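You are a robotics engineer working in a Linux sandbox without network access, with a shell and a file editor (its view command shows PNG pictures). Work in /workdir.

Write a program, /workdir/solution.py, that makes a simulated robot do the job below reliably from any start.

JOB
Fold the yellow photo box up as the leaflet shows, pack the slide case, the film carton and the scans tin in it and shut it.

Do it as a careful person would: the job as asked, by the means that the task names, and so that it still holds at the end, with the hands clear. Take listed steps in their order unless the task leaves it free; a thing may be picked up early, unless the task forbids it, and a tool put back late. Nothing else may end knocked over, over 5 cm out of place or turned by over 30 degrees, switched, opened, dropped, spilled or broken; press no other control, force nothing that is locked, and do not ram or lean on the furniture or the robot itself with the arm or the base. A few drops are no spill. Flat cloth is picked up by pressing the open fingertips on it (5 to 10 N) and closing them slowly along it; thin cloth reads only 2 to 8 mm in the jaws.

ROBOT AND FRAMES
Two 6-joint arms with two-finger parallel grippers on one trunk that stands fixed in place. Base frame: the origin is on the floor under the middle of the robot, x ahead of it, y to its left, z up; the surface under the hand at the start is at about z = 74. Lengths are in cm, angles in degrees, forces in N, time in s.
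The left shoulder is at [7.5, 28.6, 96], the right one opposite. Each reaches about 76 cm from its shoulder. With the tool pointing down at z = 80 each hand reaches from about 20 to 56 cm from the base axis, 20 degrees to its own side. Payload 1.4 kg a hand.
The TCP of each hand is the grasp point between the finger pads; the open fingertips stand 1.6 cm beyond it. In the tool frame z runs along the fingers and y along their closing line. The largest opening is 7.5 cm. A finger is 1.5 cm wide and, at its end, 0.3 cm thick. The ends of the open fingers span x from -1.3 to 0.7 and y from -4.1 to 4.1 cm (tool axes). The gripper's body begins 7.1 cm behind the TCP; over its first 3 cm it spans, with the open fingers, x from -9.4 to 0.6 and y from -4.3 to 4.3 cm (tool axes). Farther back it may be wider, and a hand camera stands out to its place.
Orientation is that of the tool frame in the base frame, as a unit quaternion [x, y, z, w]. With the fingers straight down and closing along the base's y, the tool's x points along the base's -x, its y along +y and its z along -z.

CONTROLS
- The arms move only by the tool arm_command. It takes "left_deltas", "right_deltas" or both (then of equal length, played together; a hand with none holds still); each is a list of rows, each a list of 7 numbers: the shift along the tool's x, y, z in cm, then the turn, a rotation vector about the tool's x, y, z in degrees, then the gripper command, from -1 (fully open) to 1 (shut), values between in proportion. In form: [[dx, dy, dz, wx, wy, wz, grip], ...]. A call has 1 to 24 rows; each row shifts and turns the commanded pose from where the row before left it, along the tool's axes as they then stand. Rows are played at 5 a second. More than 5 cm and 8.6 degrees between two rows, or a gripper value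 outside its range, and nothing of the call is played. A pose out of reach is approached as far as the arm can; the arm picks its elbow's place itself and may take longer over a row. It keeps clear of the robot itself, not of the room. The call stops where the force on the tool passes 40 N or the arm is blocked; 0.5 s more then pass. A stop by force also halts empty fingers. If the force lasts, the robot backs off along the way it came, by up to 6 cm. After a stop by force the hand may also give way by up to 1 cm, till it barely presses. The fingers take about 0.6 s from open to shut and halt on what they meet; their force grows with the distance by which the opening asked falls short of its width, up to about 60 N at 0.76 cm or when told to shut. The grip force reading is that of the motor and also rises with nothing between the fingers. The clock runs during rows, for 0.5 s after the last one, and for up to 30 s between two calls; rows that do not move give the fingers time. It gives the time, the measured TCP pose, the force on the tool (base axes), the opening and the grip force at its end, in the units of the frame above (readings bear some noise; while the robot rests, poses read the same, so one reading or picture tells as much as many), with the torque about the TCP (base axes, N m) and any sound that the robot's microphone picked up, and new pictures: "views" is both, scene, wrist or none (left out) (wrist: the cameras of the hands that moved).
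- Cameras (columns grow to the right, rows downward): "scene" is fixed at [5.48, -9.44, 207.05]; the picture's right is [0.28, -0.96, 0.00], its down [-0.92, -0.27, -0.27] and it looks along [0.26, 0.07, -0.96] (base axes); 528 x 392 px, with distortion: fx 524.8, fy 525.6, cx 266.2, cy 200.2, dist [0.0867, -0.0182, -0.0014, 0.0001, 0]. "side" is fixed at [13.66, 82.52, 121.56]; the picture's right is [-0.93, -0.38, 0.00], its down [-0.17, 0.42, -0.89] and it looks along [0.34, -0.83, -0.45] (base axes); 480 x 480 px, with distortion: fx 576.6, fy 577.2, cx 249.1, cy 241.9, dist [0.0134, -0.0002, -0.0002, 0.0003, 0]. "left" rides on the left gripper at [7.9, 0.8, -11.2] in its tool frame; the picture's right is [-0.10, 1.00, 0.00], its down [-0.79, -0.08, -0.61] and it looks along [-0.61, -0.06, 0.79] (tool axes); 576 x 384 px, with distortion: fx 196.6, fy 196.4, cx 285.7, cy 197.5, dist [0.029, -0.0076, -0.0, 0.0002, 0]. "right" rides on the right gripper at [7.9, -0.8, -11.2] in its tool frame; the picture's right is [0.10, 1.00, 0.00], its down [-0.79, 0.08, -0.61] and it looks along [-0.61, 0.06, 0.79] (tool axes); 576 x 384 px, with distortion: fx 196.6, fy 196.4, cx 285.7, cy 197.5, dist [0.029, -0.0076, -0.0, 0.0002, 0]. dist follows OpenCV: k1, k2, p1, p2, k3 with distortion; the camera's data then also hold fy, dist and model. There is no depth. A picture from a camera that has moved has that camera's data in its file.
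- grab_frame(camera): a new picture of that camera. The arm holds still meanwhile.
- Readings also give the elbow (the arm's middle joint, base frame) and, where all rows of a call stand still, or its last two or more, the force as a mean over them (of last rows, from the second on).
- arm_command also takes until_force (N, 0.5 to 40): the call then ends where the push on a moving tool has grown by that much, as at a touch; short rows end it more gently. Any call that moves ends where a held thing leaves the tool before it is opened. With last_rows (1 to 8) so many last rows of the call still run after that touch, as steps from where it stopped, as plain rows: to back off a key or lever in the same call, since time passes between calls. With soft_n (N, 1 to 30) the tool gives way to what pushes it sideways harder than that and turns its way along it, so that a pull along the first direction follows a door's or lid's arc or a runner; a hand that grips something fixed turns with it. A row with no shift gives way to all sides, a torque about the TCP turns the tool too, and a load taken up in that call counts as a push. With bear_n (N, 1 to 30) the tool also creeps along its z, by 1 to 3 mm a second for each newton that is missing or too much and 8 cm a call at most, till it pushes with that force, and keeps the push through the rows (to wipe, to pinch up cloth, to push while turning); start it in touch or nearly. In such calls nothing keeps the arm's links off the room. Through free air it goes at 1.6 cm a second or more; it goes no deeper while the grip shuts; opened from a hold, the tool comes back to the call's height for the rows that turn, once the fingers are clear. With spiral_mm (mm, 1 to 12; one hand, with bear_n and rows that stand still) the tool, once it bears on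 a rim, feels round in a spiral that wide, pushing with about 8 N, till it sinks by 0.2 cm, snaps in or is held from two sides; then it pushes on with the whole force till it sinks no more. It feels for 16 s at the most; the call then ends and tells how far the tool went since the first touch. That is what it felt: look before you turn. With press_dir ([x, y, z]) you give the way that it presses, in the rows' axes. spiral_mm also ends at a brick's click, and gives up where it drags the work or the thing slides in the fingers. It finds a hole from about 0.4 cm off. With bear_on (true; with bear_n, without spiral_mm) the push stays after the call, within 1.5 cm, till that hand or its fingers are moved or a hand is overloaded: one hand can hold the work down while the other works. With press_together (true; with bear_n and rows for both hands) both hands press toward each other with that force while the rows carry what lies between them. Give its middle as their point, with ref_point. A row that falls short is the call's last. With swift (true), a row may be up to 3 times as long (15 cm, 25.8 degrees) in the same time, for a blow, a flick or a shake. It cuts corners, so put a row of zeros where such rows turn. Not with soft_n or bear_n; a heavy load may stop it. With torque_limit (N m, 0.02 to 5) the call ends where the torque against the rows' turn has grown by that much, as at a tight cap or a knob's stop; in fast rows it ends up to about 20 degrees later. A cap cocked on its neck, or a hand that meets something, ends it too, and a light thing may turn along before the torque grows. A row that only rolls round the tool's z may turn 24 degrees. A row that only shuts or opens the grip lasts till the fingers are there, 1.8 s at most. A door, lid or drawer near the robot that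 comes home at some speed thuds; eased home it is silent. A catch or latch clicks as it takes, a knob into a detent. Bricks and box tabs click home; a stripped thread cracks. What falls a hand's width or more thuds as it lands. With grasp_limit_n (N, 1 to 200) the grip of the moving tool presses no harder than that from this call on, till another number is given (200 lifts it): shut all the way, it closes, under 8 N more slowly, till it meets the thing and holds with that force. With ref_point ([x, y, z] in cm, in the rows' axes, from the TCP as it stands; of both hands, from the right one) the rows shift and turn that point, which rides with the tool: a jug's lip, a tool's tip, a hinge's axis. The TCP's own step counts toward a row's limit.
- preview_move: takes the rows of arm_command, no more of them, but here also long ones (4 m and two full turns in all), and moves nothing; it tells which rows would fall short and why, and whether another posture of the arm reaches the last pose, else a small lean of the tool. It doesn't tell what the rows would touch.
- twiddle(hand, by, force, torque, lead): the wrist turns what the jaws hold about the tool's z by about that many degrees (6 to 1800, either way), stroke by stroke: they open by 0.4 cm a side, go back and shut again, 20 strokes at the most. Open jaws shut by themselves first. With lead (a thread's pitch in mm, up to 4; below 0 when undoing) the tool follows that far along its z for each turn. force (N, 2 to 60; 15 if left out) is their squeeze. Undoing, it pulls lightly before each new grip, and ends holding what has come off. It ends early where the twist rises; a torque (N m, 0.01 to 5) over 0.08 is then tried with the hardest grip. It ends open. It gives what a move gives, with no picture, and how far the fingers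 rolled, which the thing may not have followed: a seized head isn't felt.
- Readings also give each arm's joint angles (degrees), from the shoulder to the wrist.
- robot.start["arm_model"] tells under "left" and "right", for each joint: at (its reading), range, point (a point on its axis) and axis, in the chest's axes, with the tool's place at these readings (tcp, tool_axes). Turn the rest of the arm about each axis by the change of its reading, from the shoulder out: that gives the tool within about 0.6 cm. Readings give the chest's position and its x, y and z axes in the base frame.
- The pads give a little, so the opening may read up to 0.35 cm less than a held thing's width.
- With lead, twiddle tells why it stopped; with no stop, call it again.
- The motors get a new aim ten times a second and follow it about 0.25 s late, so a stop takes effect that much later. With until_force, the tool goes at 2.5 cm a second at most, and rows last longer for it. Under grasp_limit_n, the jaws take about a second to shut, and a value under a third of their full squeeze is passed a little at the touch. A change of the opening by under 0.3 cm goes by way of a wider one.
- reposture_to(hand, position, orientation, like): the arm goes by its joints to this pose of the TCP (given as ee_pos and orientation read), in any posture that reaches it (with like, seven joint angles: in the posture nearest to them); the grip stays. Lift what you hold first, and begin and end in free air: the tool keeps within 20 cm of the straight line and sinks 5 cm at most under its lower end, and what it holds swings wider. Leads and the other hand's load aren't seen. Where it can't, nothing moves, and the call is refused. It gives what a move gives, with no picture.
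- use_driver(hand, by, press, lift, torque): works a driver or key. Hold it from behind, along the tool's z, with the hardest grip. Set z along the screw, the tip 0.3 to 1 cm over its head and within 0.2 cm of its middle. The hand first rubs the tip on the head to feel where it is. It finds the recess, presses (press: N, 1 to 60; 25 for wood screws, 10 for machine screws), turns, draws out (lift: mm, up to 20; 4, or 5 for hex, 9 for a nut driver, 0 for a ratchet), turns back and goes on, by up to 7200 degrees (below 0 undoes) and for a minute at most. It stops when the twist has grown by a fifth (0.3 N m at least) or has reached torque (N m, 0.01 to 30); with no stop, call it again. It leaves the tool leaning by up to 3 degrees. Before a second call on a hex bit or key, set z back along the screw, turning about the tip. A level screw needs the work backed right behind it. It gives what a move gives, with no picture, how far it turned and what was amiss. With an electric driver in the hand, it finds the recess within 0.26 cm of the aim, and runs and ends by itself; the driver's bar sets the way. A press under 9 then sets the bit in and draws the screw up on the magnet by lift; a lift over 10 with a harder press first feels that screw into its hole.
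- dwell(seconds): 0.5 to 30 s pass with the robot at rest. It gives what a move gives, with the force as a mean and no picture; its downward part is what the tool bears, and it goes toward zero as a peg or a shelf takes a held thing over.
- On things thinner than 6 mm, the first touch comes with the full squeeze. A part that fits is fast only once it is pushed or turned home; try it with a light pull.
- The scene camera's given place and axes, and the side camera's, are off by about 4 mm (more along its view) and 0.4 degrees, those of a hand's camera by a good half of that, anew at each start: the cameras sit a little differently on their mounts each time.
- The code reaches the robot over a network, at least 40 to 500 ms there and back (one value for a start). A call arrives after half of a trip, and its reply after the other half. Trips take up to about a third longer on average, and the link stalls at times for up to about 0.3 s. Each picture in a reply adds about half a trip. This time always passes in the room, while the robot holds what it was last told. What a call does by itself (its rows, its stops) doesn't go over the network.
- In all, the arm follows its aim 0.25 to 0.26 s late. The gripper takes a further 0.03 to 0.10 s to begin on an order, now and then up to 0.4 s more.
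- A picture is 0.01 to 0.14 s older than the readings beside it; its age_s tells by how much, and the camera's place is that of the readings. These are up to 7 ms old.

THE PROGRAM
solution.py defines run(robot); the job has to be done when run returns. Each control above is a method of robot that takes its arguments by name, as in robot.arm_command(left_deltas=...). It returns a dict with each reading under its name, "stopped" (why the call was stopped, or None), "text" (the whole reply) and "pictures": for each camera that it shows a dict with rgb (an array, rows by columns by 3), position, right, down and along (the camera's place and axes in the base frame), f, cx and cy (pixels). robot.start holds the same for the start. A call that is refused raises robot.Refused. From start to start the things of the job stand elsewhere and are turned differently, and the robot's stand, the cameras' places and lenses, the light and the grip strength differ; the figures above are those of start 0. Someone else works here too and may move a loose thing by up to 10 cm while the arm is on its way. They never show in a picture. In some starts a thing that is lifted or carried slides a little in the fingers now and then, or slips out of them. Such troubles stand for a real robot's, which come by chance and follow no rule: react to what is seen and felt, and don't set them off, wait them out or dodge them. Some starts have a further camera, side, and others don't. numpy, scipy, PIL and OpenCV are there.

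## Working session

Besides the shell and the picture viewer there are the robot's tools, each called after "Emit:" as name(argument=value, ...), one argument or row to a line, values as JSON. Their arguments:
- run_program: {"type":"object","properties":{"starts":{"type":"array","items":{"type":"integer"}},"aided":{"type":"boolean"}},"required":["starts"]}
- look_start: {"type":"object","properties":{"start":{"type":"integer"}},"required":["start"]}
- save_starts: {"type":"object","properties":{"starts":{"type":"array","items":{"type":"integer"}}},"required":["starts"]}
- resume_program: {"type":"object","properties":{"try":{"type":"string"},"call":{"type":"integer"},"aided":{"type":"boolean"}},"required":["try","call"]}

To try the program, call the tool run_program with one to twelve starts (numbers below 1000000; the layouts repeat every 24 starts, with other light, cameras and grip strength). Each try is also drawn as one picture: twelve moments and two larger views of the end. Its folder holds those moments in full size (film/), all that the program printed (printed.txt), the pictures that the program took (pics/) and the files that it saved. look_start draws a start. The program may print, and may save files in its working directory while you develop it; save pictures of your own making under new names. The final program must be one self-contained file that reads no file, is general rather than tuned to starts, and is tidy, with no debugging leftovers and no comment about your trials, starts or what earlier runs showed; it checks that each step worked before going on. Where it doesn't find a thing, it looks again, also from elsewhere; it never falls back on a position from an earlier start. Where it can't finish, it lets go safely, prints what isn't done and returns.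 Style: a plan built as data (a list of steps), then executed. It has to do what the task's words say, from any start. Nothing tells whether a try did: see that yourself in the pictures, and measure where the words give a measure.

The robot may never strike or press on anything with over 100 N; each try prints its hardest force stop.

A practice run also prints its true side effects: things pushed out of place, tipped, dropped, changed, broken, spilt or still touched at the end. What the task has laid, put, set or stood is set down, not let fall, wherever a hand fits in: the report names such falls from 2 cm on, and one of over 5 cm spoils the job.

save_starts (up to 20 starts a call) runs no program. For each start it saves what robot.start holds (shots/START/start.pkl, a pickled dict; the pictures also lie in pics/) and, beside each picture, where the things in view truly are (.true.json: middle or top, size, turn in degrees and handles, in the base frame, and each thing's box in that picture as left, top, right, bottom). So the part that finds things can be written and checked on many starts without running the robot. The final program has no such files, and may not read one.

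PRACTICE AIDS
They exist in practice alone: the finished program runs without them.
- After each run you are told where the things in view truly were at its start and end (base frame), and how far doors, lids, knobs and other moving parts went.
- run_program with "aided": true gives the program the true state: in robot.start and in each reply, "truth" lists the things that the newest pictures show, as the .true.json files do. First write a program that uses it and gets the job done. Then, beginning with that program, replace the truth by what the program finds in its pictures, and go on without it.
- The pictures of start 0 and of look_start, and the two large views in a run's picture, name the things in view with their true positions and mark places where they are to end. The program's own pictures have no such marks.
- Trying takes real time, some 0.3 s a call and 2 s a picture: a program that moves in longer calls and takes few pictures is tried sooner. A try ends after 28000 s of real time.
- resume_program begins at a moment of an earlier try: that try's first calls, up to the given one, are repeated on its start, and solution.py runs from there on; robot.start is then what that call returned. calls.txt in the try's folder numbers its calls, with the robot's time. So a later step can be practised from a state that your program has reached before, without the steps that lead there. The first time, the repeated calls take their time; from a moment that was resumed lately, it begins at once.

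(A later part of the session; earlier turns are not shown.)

```bash
cd /workdir; f(){ awk '/^==/{p=index($0,"roll the")>0} p' runs/$1/log.txt | grep -E ' r a|^\* (dec|REC)|^==' | sed -E 's/ (sl|fi|sc|LS|RS|LBE|RBE|BW)=[-0-9.,t]+//g; s/B=[-0-9.]+,[-0-9.]+,[-0-9]+//; s/ r a[-0-9.]+//' | cut -c1-110; }; f 048_start25 | sed -n '1p;4,70p'; echo; f 048_start39 | sed -n '1p;4,22p'
```

```text
== roll the inner wall over the ears call 206 t=398 LFE=95 RFE=92 FW=48 IW=24
219 I[-3.3 4.9] O[2.0 4.2] r-8 F[2 2 5] g5.4 FW=90 WT=46 IW=63
220 I[-3.3 4.4] O[0.9 4.0] r-4 F[-1 -1 6] g4.2 FW=91 WT=50 IW=66
222 I[-3.3 3.3] O[0.3 3.3] r0 F[2 2 4] g3.7 RFE=93 FW=91 WT=59 IW=71
223 I[-2.8 2.3] O[0.4 2.4] r1 F[-0 1 7] g3.2 LFE=93 RFE=92 FW=90 WT=61 IW=85 
224 I[-2.1 1.9] O[0.4 1.9] r0 F[-1 -2 4] g2.5 LFE=90 RFE=90 FW=89 WT=60 IW=98 
225 I[-0.7 1.8] O[0.1 1.8] r-1 F[-2 -3 0] g0.8 FW=90 WT=64 IW=116 
226 I[-0.9 1.9] O[-0.1 1.9] r-1 F[1 1 6] g0.9 WT=63 IW=117 ,t1
227 I[-0.8 2.0] O[0.0 2.0] r0 F[1 1 21] g0.8 ,z74.3,t1
228 I[-0.6 1.7] O[0.2 1.7] r1 F[1 2 27] g0.8 
229 I[-0.5 1.5] O[0.3 1.5] r1 F[2 2 27] g0.8 IW=116
230 I[-0.9 1.6] O[0.2 1.6] r-0 F[-0 1 28] g1.1 WT=70 IW=108 
231 I[-1.1 2.1] O[0.0 2.1] r-1 F[-2 -1 19] g1.1 
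232 I[-0.8 1.6] O[0.3 1.6] r-1 F[-2 -1 28] g1.1 
233 I[-1.6 1.6] O[0.8 1.6] r-0 F[-5 -2 2] g2.5 FW=89 WT=66 IW=104 
234 I[-2.0 8.7] O[2.1 8.7] r0 F[-2 -2 -0] g4.0 LFE=89 RFE=88 FW=52 WT=39 IW=69 
* decide 1 FW=53 WT=39 IW=67 
* RECOVER Failed('the inner wall does not stay in')
249 I[7.9 10.7] O[12.9 7.3] r-34 F[-0 -1 0] g6.0 RFE=89
251 I[-1.6 6.8] O[4.6 2.6] r-35 F[-0 0 2] g7.5 WT=40
252 I[-5.5 5.5] O[0.0 3.6] r-19 F[2 5 -1] g5.8 LFE=90 RFE=90 FW=89 WT=39 
253 I[-3.2 4.1] O[1.1 3.8] r-4 F[2 1 2] g4.3 FW=79 WT=45 IW=80
255 I[-3.2 3.0] O[0.5 3.1] r1 F[1 2 2] g3.7 FW=85 WT=44 IW=94 
256 I[-2.8 2.2] O[0.4 2.2] r0 F[0 -1 3] g3.2 LFE=89 FW=87 WT=52 IW=96
257 I[-2.2 1.7] O[0.2 1.7] r-0 F[1 1 3] g2.4 LFE=90 RFE=90 FW=88 WT=56 IW=104 
258 I[-0.7 1.6] O[0.1 1.6] r-0 F[1 1 -0] g0.8 FW=90 WT=62 IW=117 ,z74.4
259 I[-0.9 1.7] O[-0.0 1.7] r-0 F[2 2 3] g0.9 ,z74.3,t1
260 I[-0.7 1.9] O[0.2 1.9] r-0 F[0 0 20] g0.8 ,z74.5,t2
261 I[-0.6 1.7] O[0.3 1.7] r0 F[-1 -0 27] g0.8 WT=63
262 I[-0.5 1.4] O[0.3 1.5] r0 F[0 -0 28] g0.8 
263 I[-1.0 1.8] O[0.2 1.8] r-1 F[-1 -1 28] g1.2 WT=70 IW=108 
264 I[-1.1 2.1] O[0.0 2.1] r-1 F[-2 -1 18] g1.2 
265 I[-0.9 1.7] O[0.2 1.7] r-1 F[-3 -2 27] g1.2 IW=107
266 I[-1.7 1.6] O[0.8 1.6] r-0 F[-4 -2 1] g2.5 FW=89 WT=63 IW=102 
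267 I[-2.0 8.8] O[2.0 8.8] r-0 F[-3 -3 -2] g4.0 LFE=89 RFE=88 FW=52 WT=40 IW=70 
* decide 1 FW=53 WT=40 IW=68 
* RECOVER Failed('the inner wall does not stay in')
280 I[8.0 10.7] O[12.9 7.3] r-34 F[0 -0 2] g6.0 RFE=89 FW=51
282 I[-1.4 7.0] O[4.7 2.7] r-35 F[2 1 2] g7.5 
283 I[-5.7 5.7] O[-0.2 3.8] r-19 F[2 3 -0] g5.8 LFE=90 RFE=90 FW=90 
284 I[-3.4 4.1] O[1.0 3.8] r-4 F[2 1 3] g4.3 FW=79 WT=44 IW=82
286 I[-3.2 3.1] O[0.4 3.2] r1 F[1 3 2] g3.7 FW=85 WT=44 IW=94 
287 I[-2.8 2.1] O[0.3 2.2] r1 F[1 1 3] g3.1 LFE=89 FW=87 WT=53 IW=97
288 I[-2.2 1.6] O[0.1 1.6] r0 F[1 1 2] g2.3 LFE=90 RFE=90 FW=89 WT=56 IW=105 
289 I[-0.7 1.6] O[0.1 1.6] r0 F[-1 -1 -2] g0.8 FW=90 WT=62 IW=117 
290 I[-0.9 1.6] O[0.1 1.6] r-1 F[3 2 2] g0.9 ,z74.3,t1
291 I[-0.6 2.0] O[0.3 2.0] r1 F[2 1 19] g0.9 !heard: click, click WT=80 IW=100 ,z74.5,t2
292 I[-0.5 1.8] O[0.5 1.8] r1 F[1 -1 28] g0.9 WT=81
293 I[-1.5 1.5] O[1.0 1.6] r1 F[-4 -2 -1] g2.5 WT=84 IW=96 
294 I[-2.0 9.0] O[2.0 9.0] r-0 F[-3 -3 -1] g4.0 WT=83
* decide 0 FW=90 WT=75 IW=103 

== roll the inner wall over the ears call 212 t=396 LFE=93 RFE=96 FW=44 IW=26
226 I[7.4 7.6] O[12.3 4.2] r-35 F[-1 -0 2] g6.0 
227 I[-3.7 4.8] O[1.6 4.0] r-8 F[1 1 4] g5.4 FW=91 WT=14 IW=102
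228 I[-3.4 4.1] O[0.8 3.7] r-4 F[-0 0 4] g4.2 RFE=89 FW=89 WT=13 IW=116
230 I[-3.8 3.2] O[-0.0 3.2] r-0 F[1 2 6] g3.7 LFE=90 RFE=90 FW=90 WT=12 IW=121 
231 I[-3.3 2.9] O[-0.2 2.8] r-1 F[1 1 2] g3.1 !stopped in row 2 (right hand): the held thing left the tool; th
232 I[-3.2 2.2] O[0.1 2.2] r-0 F[-1 -1 5] g3.3 WT=20 IW=126 
233 I[-2.4 1.8] O[0.1 1.8] r-0 F[-2 -1 5] g2.5 WT=31 IW=125
234 I[-0.8 1.7] O[-0.0 1.7] r-0 F[-0 -1 0] g0.8 FW=91 WT=56 IW=123 ,z74.3,t1
235 I[-0.9 1.9] O[-0.1 1.9] r-1 F[1 -0 7] g0.9 FW=90 WT=59 IW=120 ,z74.3,t1
236 I[-0.5 2.1] O[0.3 2.1] r1 F[2 1 26] g0.8 WT=60 ,z74.5,t2
237 I[-0.4 1.6] O[0.4 1.6] r1 F[4 1 30] g0.9 IW=119 ,z74.5,t2
238 I[-0.5 1.5] O[0.4 1.5] r1 F[2 -1 35] g0.9 WT=61
239 I[-0.8 1.7] O[0.3 1.7] r0 F[1 2 30] g1.1 WT=70 IW=109 
240 I[-0.9 2.3] O[0.2 2.3] r-0 F[-0 1 23] g1.1 IW=108
241 I[-0.8 1.6] O[0.3 1.6] r0 F[1 1 31] g1.1 
242 I[-1.5 1.8] O[0.9 1.8] r0 F[-3 -1 7] g2.5 WT=69 IW=109 
243 I[-2.0 8.8] O[2.0 8.9] r0 F[-2 -2 0] g4.0 LFE=88 RFE=87 FW=52 WT=37 IW=70 
* decide 1 FW=51 WT=42 IW=71 
* RECOVER Failed('the inner wall does not stay in')
```

```bash
cd /workdir; f(){ awk '/^==/{p=index($0,"roll the")>0} p' runs/$1/log.txt | grep -E ' r a|^\* (dec|REC)|^==' | sed -E 's/ (sl|fi|sc|LS|RS|LBE|RBE|BW)=[-0-9.,t]+//g; s/B=[-0-9.]+,[-0-9.]+,[-0-9]+//; s/ r a[-0-9.]+//' | cut -c1-110; }; f 048_start36 | sed -n '1p;7,13p'; f 048_start32 | sed -n '1p;7,13p';  f 048_start29 | sed -n '1p;7,14p'; f 048_start27 | tail -n 11 | head -9
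```

```text
== roll the inner wall over the ears call 260 t=602 LFE=98 RFE=96 FW=46 IW=26
278 I[-2.9 2.5] O[0.4 2.6] r0 F[-2 1 12] g3.3 LFE=90 RFE=90 WT=21 IW=119
279 I[-2.3 2.1] O[0.5 2.1] r-0 F[-2 -1 13] g2.8 WT=29 IW=120
280 I[-0.9 1.9] O[0.0 1.9] r-0 F[2 1 1] g0.9 FW=91 WT=54 IW=124 
281 I[-0.8 2.0] O[0.1 2.0] r-1 F[2 1 4] g0.9 FW=90 WT=59 IW=120 ,t1
282 I[-0.7 2.2] O[0.2 2.2] r0 F[3 0 20] g0.9 WT=61 IW=119 ,z74.3,t1
283 I[-0.6 1.8] O[0.3 1.8] r1 F[2 -0 27] g0.9 WT=67 IW=113
284 I[-0.6 1.5] O[0.4 1.5] r1 F[2 -1 28] g0.9 !heard: click, click WT=82 IW=98 
== roll the inner wall over the ears call 260 t=495 LFE=94 RFE=93 FW=45 IW=26
277 I[-3.7 3.1] O[0.2 3.1] r0 F[1 3 4] g3.9 LFE=90 RFE=90 FW=89 WT=9 IW=121 
278 I[-3.0 2.4] O[0.2 2.4] r0 F[-0 1 9] g3.1 FW=90 WT=13 IW=128 
279 I[-2.4 1.8] O[0.3 1.8] r-0 F[-2 -2 6] g2.6 WT=24 IW=127 
280 I[-1.1 1.8] O[0.1 1.8] r-0 F[-1 -0 3] g1.2 WT=48 IW=124 
281 I[-1.2 1.9] O[-0.2 1.9] r-1 F[-0 1 6] g1.0 WT=57 IW=121 
282 I[-0.8 2.0] O[0.1 2.0] r0 F[1 2 17] g1.0 WT=60 IW=119 ,z74.3,t1
283 I[-0.6 1.6] O[0.4 1.6] r1 F[1 -2 25] g0.9 !heard: click, click WT=80 IW=100 ,t1
== roll the inner wall over the ears call 227 t=503 LFE=95 RFE=97 FW=47 IW=25
244 I[-2.9 2.7] O[0.5 2.8] r0 F[3 -1 2] g3.4 !stopped in row 2 (right hand): the held thing left the tool; the
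245 I[-2.7 2.3] O[0.5 2.4] r1 F[-2 1 8] g3.2 RFE=90 FW=90 WT=23 IW=120 
246 I[-2.0 1.9] O[0.6 1.9] r1 F[-0 0 9] g2.6 LFE=90 WT=29 IW=124 
247 I[-0.4 1.6] O[0.4 1.6] r0 F[1 -1 -0] g0.9 FW=91 WT=56 IW=123 
248 I[-0.8 1.6] O[0.1 1.6] r-0 F[3 1 1] g0.9 FW=90 WT=59 IW=120 
249 I[-0.6 1.9] O[0.3 1.9] r0 F[2 1 18] g0.9 WT=61 IW=119 ,z74.5,t2
250 I[-0.4 1.7] O[0.5 1.7] r1 F[1 -2 23] g0.9 WT=68 IW=112
251 I[-0.5 1.6] O[0.4 1.6] r1 F[-0 -1 26] g0.9 !heard: click, click WT=81 IW=99 ,z74.4,t2
352 I[-3.3 2.2] O[0.2 2.2] r-0 F[1 -0 2] g3.5 FW=87 WT=65 IW=83 
353 I[-2.2 1.5] O[0.1 1.5] r0 F[-2 -2 1] g2.4 LFE=90 RFE=90 FW=88 WT=72 IW=90 
354 I[-1.0 1.6] O[-0.1 1.6] r-0 F[-2 -3 -0] g0.9 FW=90 WT=70 IW=110 
355 I[-1.0 1.7] O[-0.1 1.7] r-1 F[1 1 5] g0.9 ,t1
356 I[-0.7 2.0] O[0.1 2.0] r0 F[2 1 22] g0.9 WT=71 IW=109 ,z74.5,t2
357 I[-0.6 1.5] O[0.3 1.5] r0 F[2 -0 27] g0.9 WT=74 IW=106 ,z74.4,t2
358 I[-0.6 1.3] O[0.3 1.3] r0 F[3 1 28] g0.9 WT=76 IW=104
359 I[-0.8 1.4] O[0.3 1.4] r0 F[2 0 28] g1.1 !heard: click, click WT=91 IW=88 
360 I[-1.6 1.5] O[0.9 1.6] r0 F[-5 -3 -0] g2.5 IW=89 
```

```bash
cd /workdir && wc src/*.py
```

```text
    67    217   1819 src/a_geom.py
   100    722   4948 src/b_arm.py
   102    626   4606 src/c_box.py
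   328   2239  17509 src/d_vision.py
   113    850   6427 src/d_wthings.py
   140    770   7031 src/e_arms.py
   360   2847  19311 src/f_plan.py
   307   1743  15525 src/g_job.py
   302   2061  17587 src/g_kmove.py
   247   1346  12520 src/g_lfold.py
    62    354   3063 src/h_run.py
  2128  13775 110346 total
```

```bash
cd /workdir && cat src/e_arms.py && cat src/c_box.py
```

```text
# ---------------------------------------------------------------- moving
JOINT_LAG = np.array([0.05, 0.2, 0.15, 0.7, 0.7, 1.2])   # how far friction holds a joint back


class Failed(Exception):
    """A step did not work out."""


class OutOfReach(Failed):
    """A stroke cannot be done with the box where it is."""

    def __init__(self, stroke):
        super().__init__('the box is out of reach')
        self.stroke = stroke


class Arms:
    """Moves the hands to true poses, allowing for the soft joints."""

    def __init__(self, robot, belief):
        self.robot, self.belief, self.reading = robot, belief, robot.start
        self.aim = {hand: self.read(hand) for hand in HANDS}
        self.opening = {hand: min(self.gap(hand), OPEN) for hand in HANDS}
        self.goal = {hand: self.joints(hand) for hand in HANDS}
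        self.trim = {hand: np.zeros(6) for hand in HANDS}
        self.leaning, self.clicks = set(), 0

    def read(self, hand):
        return (np.array(self.reading[hand + '_ee_pos'], float),
                Rotation.from_quat(self.reading[hand + '_orientation']).as_matrix())

    def joints(self, hand):
        return joints_for(hand, *self.read(hand))[0]

    def pose(self, hand):
        return self.belief.true_pose(hand, self.joints(hand))

    def gap(self, hand):
        return self.reading[hand + '_finger_gap']

    def force(self, hand):
        return np.array(self.reading[hand + '_contact_force'], float)

    def spheres(self, hand):
        return arm_spheres(hand, joints_for(hand, *self.pose(hand))[0], self.gap(hand))

    def grip_value(self, gap):
        return float(np.clip(1 - 2 * gap / OPEN, -1, 1))

    def send(self, rows, **options):
        """Plays the rows of one hand or both, while a leaning hand keeps its push; gives the reason if they were stopped."""
        count = max(map(len, rows.values()))
        played = {hand: rows.get(hand, []) + [[0.0] * 6 + [self.grip_value(self.opening[hand])]] * count
                  for hand in self.leaning | set(rows)}
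        for i in range(0, count, 24):
            deltas = {hand + '_deltas': part[i:min(i + 24, count)] for hand, part in played.items()}
            self.reading = self.robot.arm_command(**deltas, **options)
            self.clicks += str(self.reading.get('heard')).count('click')
            if self.reading['stopped'] or 'out of reach' in self.reading['text']:
                for hand in rows:
                    self.aim[hand], self.goal[hand] = self.read(hand), self.joints(hand)
                return self.reading['stopped'] or 'out of reach'
        return None

    def rows(self, hand, ps, Rs, gaps=None, pushes=None, points=None, speed=8.0, spin=35.0, least=1):
        """The rows that lead through true poses, leaning into the given pushes (N) at the given points."""
        ps, Rs, rows = np.reshape(ps, (-1, 3)), np.reshape(Rs, (-1, 3, 3)), []
        gaps = np.broadcast_to(self.opening[hand] if gaps is None else gaps, len(ps))
        for i, goal in enumerate(self.belief.reading_for(hand, ps, Rs)):
            q = goal + self.trim[hand] + JOINT_LAG * np.tanh((goal - self.goal[hand]) / 0.7)
            if pushes is not None:
                pivots, axes, _ = chain(hand, goal)
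                lever = np.reshape(points, (-1, 3))[i] - ps[i] + pivots[6] - pivots[:6]
                q = q + np.degrees((np.cross(lever / 100, np.reshape(pushes, (-1, 3))[i]) * axes).sum(1) / STIFFNESS)
            (p0, R0), (p1, R1) = self.aim[hand], tool_pose(hand, np.clip(q, JOINT_RANGE[:, 0] + 0.5, JOINT_RANGE[:, 1] - 0.5))
            w = rotvec(R0.T @ R1)
            count = max(int(max(norm(p1 - p0) / speed, norm(w) / spin, abs(gaps[i] - self.opening[hand]) / 10) * 5) + 1, least)
            for k in range(count):
                gap = self.opening[hand] + (gaps[i] - self.opening[hand]) * (k + 1) / count
                rows.append([*((p1 - p0) @ R0 @ turn(w, k / count) / count).tolist(), *(w / count).tolist(), self.grip_value(gap)])
            self.aim[hand], self.goal[hand], self.opening[hand] = (p1, R1), goal, float(gaps[i])
        return rows

    def follow(self, hand, ps, Rs, gaps=None, pushes=None, points=None, speed=8.0, spin=35.0, rest=0, **options):
        """Moves through true poses and rests for so many rows."""
        rows = self.rows(hand, ps, Rs, gaps, pushes, points, speed, spin)
        return self.send({hand: rows + [[0.0] * 6 + rows[-1][6:]] * rest}, **options)

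    def grip(self, hand, gap, rows=1, **options):
        self.opening[hand] = gap
        return self.send({hand: [[0.0] * 6 + [self.grip_value(gap)]] * rows}, **options)

    def shift(self, hand, way, gap=None, speed=10.0, **options):
        """Shifts the aim by a vector, whatever the hand touches."""
        count = int(norm(way) / speed * 5) + 1
        self.opening[hand] = self.opening[hand] if gap is None else gap
        p, R = self.aim[hand]
        self.aim[hand] = p + way, R
        self.goal[hand] = self.goal[hand] + joints_for(hand, p + way, R)[0] - joints_for(hand, p, R)[0]
        return self.send({hand: [[*(way @ R / count).tolist(), 0.0, 0.0, 0.0, self.grip_value(self.opening[hand])]] * count}, **options)

    def settle(self, hand, p, R, gap=None, within=0.2):
        """Goes to a pose in free air and corrects what the joints fall short by."""
        self.follow(hand, p, R, gap, rest=1)
        for _ in range(2):
            if norm(self.pose(hand)[0] - p) < within:
                break
            miss = self.goal[hand] - self.joints(hand)
            q = joints_for(hand, *self.aim[hand])[0] + miss
            self.trim[hand], kept = q - self.goal[hand], self.trim[hand]
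            self.follow(hand, p, R, rest=1)
            self.trim[hand] = kept

    def swing(self, hand, q):
        """Goes by the joints to the posture q."""
        p, R = tool_pose(hand, q)
        try:
            self.reading = self.robot.reposture_to(hand=hand, position=p.tolist(),
                                                   orientation=Rotation.from_matrix(R).as_quat().tolist())
        except self.robot.Refused:
            if self.follow(hand, *self.belief.true_pose(hand, np.linspace(self.joints(hand), q, 9)[1:]), speed=15):
                raise Failed(f'the {hand} arm cannot get there')
            return
        self.aim[hand], self.goal[hand] = (p, R), q
        if self.reading['stopped']:
            for arm in HANDS:
                self.aim[arm], self.goal[arm] = self.read(arm), self.joints(arm)
            raise Failed(f'the {hand} arm met something on its way')

    def wait(self, seconds):
        self.reading = self.robot.dwell(seconds=seconds)

    def bear(self, hand, newtons):
        """Presses straight down, and goes on pressing while the other hand works."""
        down = (-Z @ self.aim[hand][1]).tolist()
        stopped = self.grip(hand, self.opening[hand], rows=7, bear_n=newtons, press_dir=down, bear_on=True)
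        self.aim[hand], self.goal[hand] = self.read(hand), self.joints(hand)
        return stopped


# ---------------------------------------------------------------- the blank
CARD, WALL = 0.27, 5.3


class Panel:
    """A convex piece of the flat blank, hinged to its parent."""

    def __init__(self, parent, hinge, out, corners):
        self.parent = parent
        self.hinge = np.array([*hinge, CARD / 2])
        self.out = np.array([*out, 0.0])
        self.axis = np.cross(self.out, Z)
        corners = np.array([[x, y, CARD / 2] for x, y in corners])
        if np.cross(corners[1] - corners[0], corners[2] - corners[1])[2] < 0:
            corners = corners[::-1]
        self.corners = corners
        edges = np.roll(corners, -1, 0) - corners
        self.normals = unit(np.cross(edges, Z))
        rim = [(c + e * t, n) for c, e, n in zip(corners, edges, self.normals)
               for t in (np.arange(int(norm(e) / 0.4) + 1) + 0.5) / (int(norm(e) / 0.4) + 1)]
        self.rim, self.rim_normals = map(np.array, zip(*rim))
        grid = np.stack(np.meshgrid(np.arange(-13.65, 14, 0.7), np.arange(-18.9, 32, 0.7), CARD / 2), -1).reshape(-1, 3)
        self.face = grid[self.outside(grid) < -0.1]

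    def outside(self, points):
        return (points @ self.normals.T - (self.corners * self.normals).sum(1)).max(-1)


def make_panels():
    def strip(y0, w0, y1, w1):
        return [(-w0, y0), (w0, y0), (w1, y1), (-w1, y1)]

    panels = {
        'base': Panel(None, (0, 0), (0, 1), strip(-7.65, 8.65, 7.65, 8.65)),
        'front wall': Panel('base', (0, -7.65), (0, -1), strip(-7.65, 8.78, -12.97, 8.78)),
        'wall top': Panel('front wall', (0, -12.97), (0, -1), strip(-12.97, 8.4, -13.64, 8.4)),
        'inner wall': Panel('wall top', (0, -13.64), (0, -1), strip(-13.64, 8.4, -18.73, 8.13)),
        'back wall': Panel('base', (0, 7.65), (0, 1), strip(7.65, 8.6, 12.95, 8.6)),
        'lid': Panel('back wall', (0, 12.95), (0, 1), strip(12.95, 8.25, 27.2, 8.25)),
        'flap': Panel('lid', (0, 27.2), (0, 1), strip(27.2, 7.75, 31.75, 6.55))}
    wing = [(8.2, 13.5), (9.2, 13.8), (10.2, 14.6), (11.3, 16.1), (12.7, 18.65), (12.7, 24.9), (8.2, 26.6)]
    ear = [(9.0, 7.33), (13.8, 7.33), (13.8, 11.3), (12.75, 13.28), (9.0, 13.28)]
    for side, s in (('left', -1), ('right', 1)):
        panels[side + ' side'] = Panel('base', (8.65 * s, 0), (s, 0),
                                       [(8.65 * s, -7.33), (13.97 * s, -7.33), (13.97 * s, 7.33), (8.65 * s, 7.33)])
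        panels[side + ' wing'] = Panel('lid', (8.2 * s, 21.7), (s, 0), [(x * s, y) for x, y in wing])
        for end, e in (('front', -1), ('back', 1)):
            panels[f'{side} {end} ear'] = Panel(side + ' side', (11.3 * s, 7.33 * e), (0, e),
                                                [(x * s, y * e) for x, y in ear])
    return panels


PANELS = make_panels()


def ribbed(name):
    """Which points of a panel's rim lie on a cut across the flutes of the card."""
    panel = PANELS[name]
    beyond = panel.rim + 0.15 * panel.rim_normals
    return (abs(panel.rim_normals[:, 0]) > 0.75) & np.all([other.outside(beyond) > 0 for other in PANELS.values()], 0)


RIBBED = {name: ribbed(name) for name in PANELS}


def family(name):
    """A panel and all that hang on it."""
    return [name] + [kin for child, panel in PANELS.items() if panel.parent == name for kin in family(child)]


def span(name):
    """How far from its hinge a panel ends, with all that hang on it."""
    return max(((PANELS[kin].corners - PANELS[name].hinge) @ PANELS[name].out).max() for kin in family(name))


def panel_poses(angles):
    """For each panel the pose that takes its points on the flat blank into the box frame."""
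    poses = {'base': (np.zeros(3), np.eye(3))}
    for name, panel in PANELS.items():
        if panel.parent:
            p, R = poses[panel.parent]
            fold = turn(panel.axis, angles.get(name, 0.0))
            poses[name] = (p + R @ (panel.hinge - fold @ panel.hinge), R @ fold)
    return poses


def card_points(poses, part, names=PANELS):
    return np.vstack([poses[n][0] + getattr(PANELS[n], part) @ poses[n][1].T for n in names])


def card_depth(poses, eye, rays, skip=()):
    """How far along each ray from the eye (box frame) the nearest card lies."""
    depth = np.full(len(rays), np.inf)
    for name, (p, R) in poses.items():
        if name not in skip:
            origin, way = (eye - p) @ R, rays @ R
            t = (CARD / 2 - origin[2]) / np.where(abs(way[:, 2]) < 1e-9, 1e-9, way[:, 2])
            hit = (t > 0) & (PANELS[name].outside(origin + t[:, None] * way) < 0.02)
            depth = np.where(hit, np.minimum(depth, t), depth)
    return depth
```

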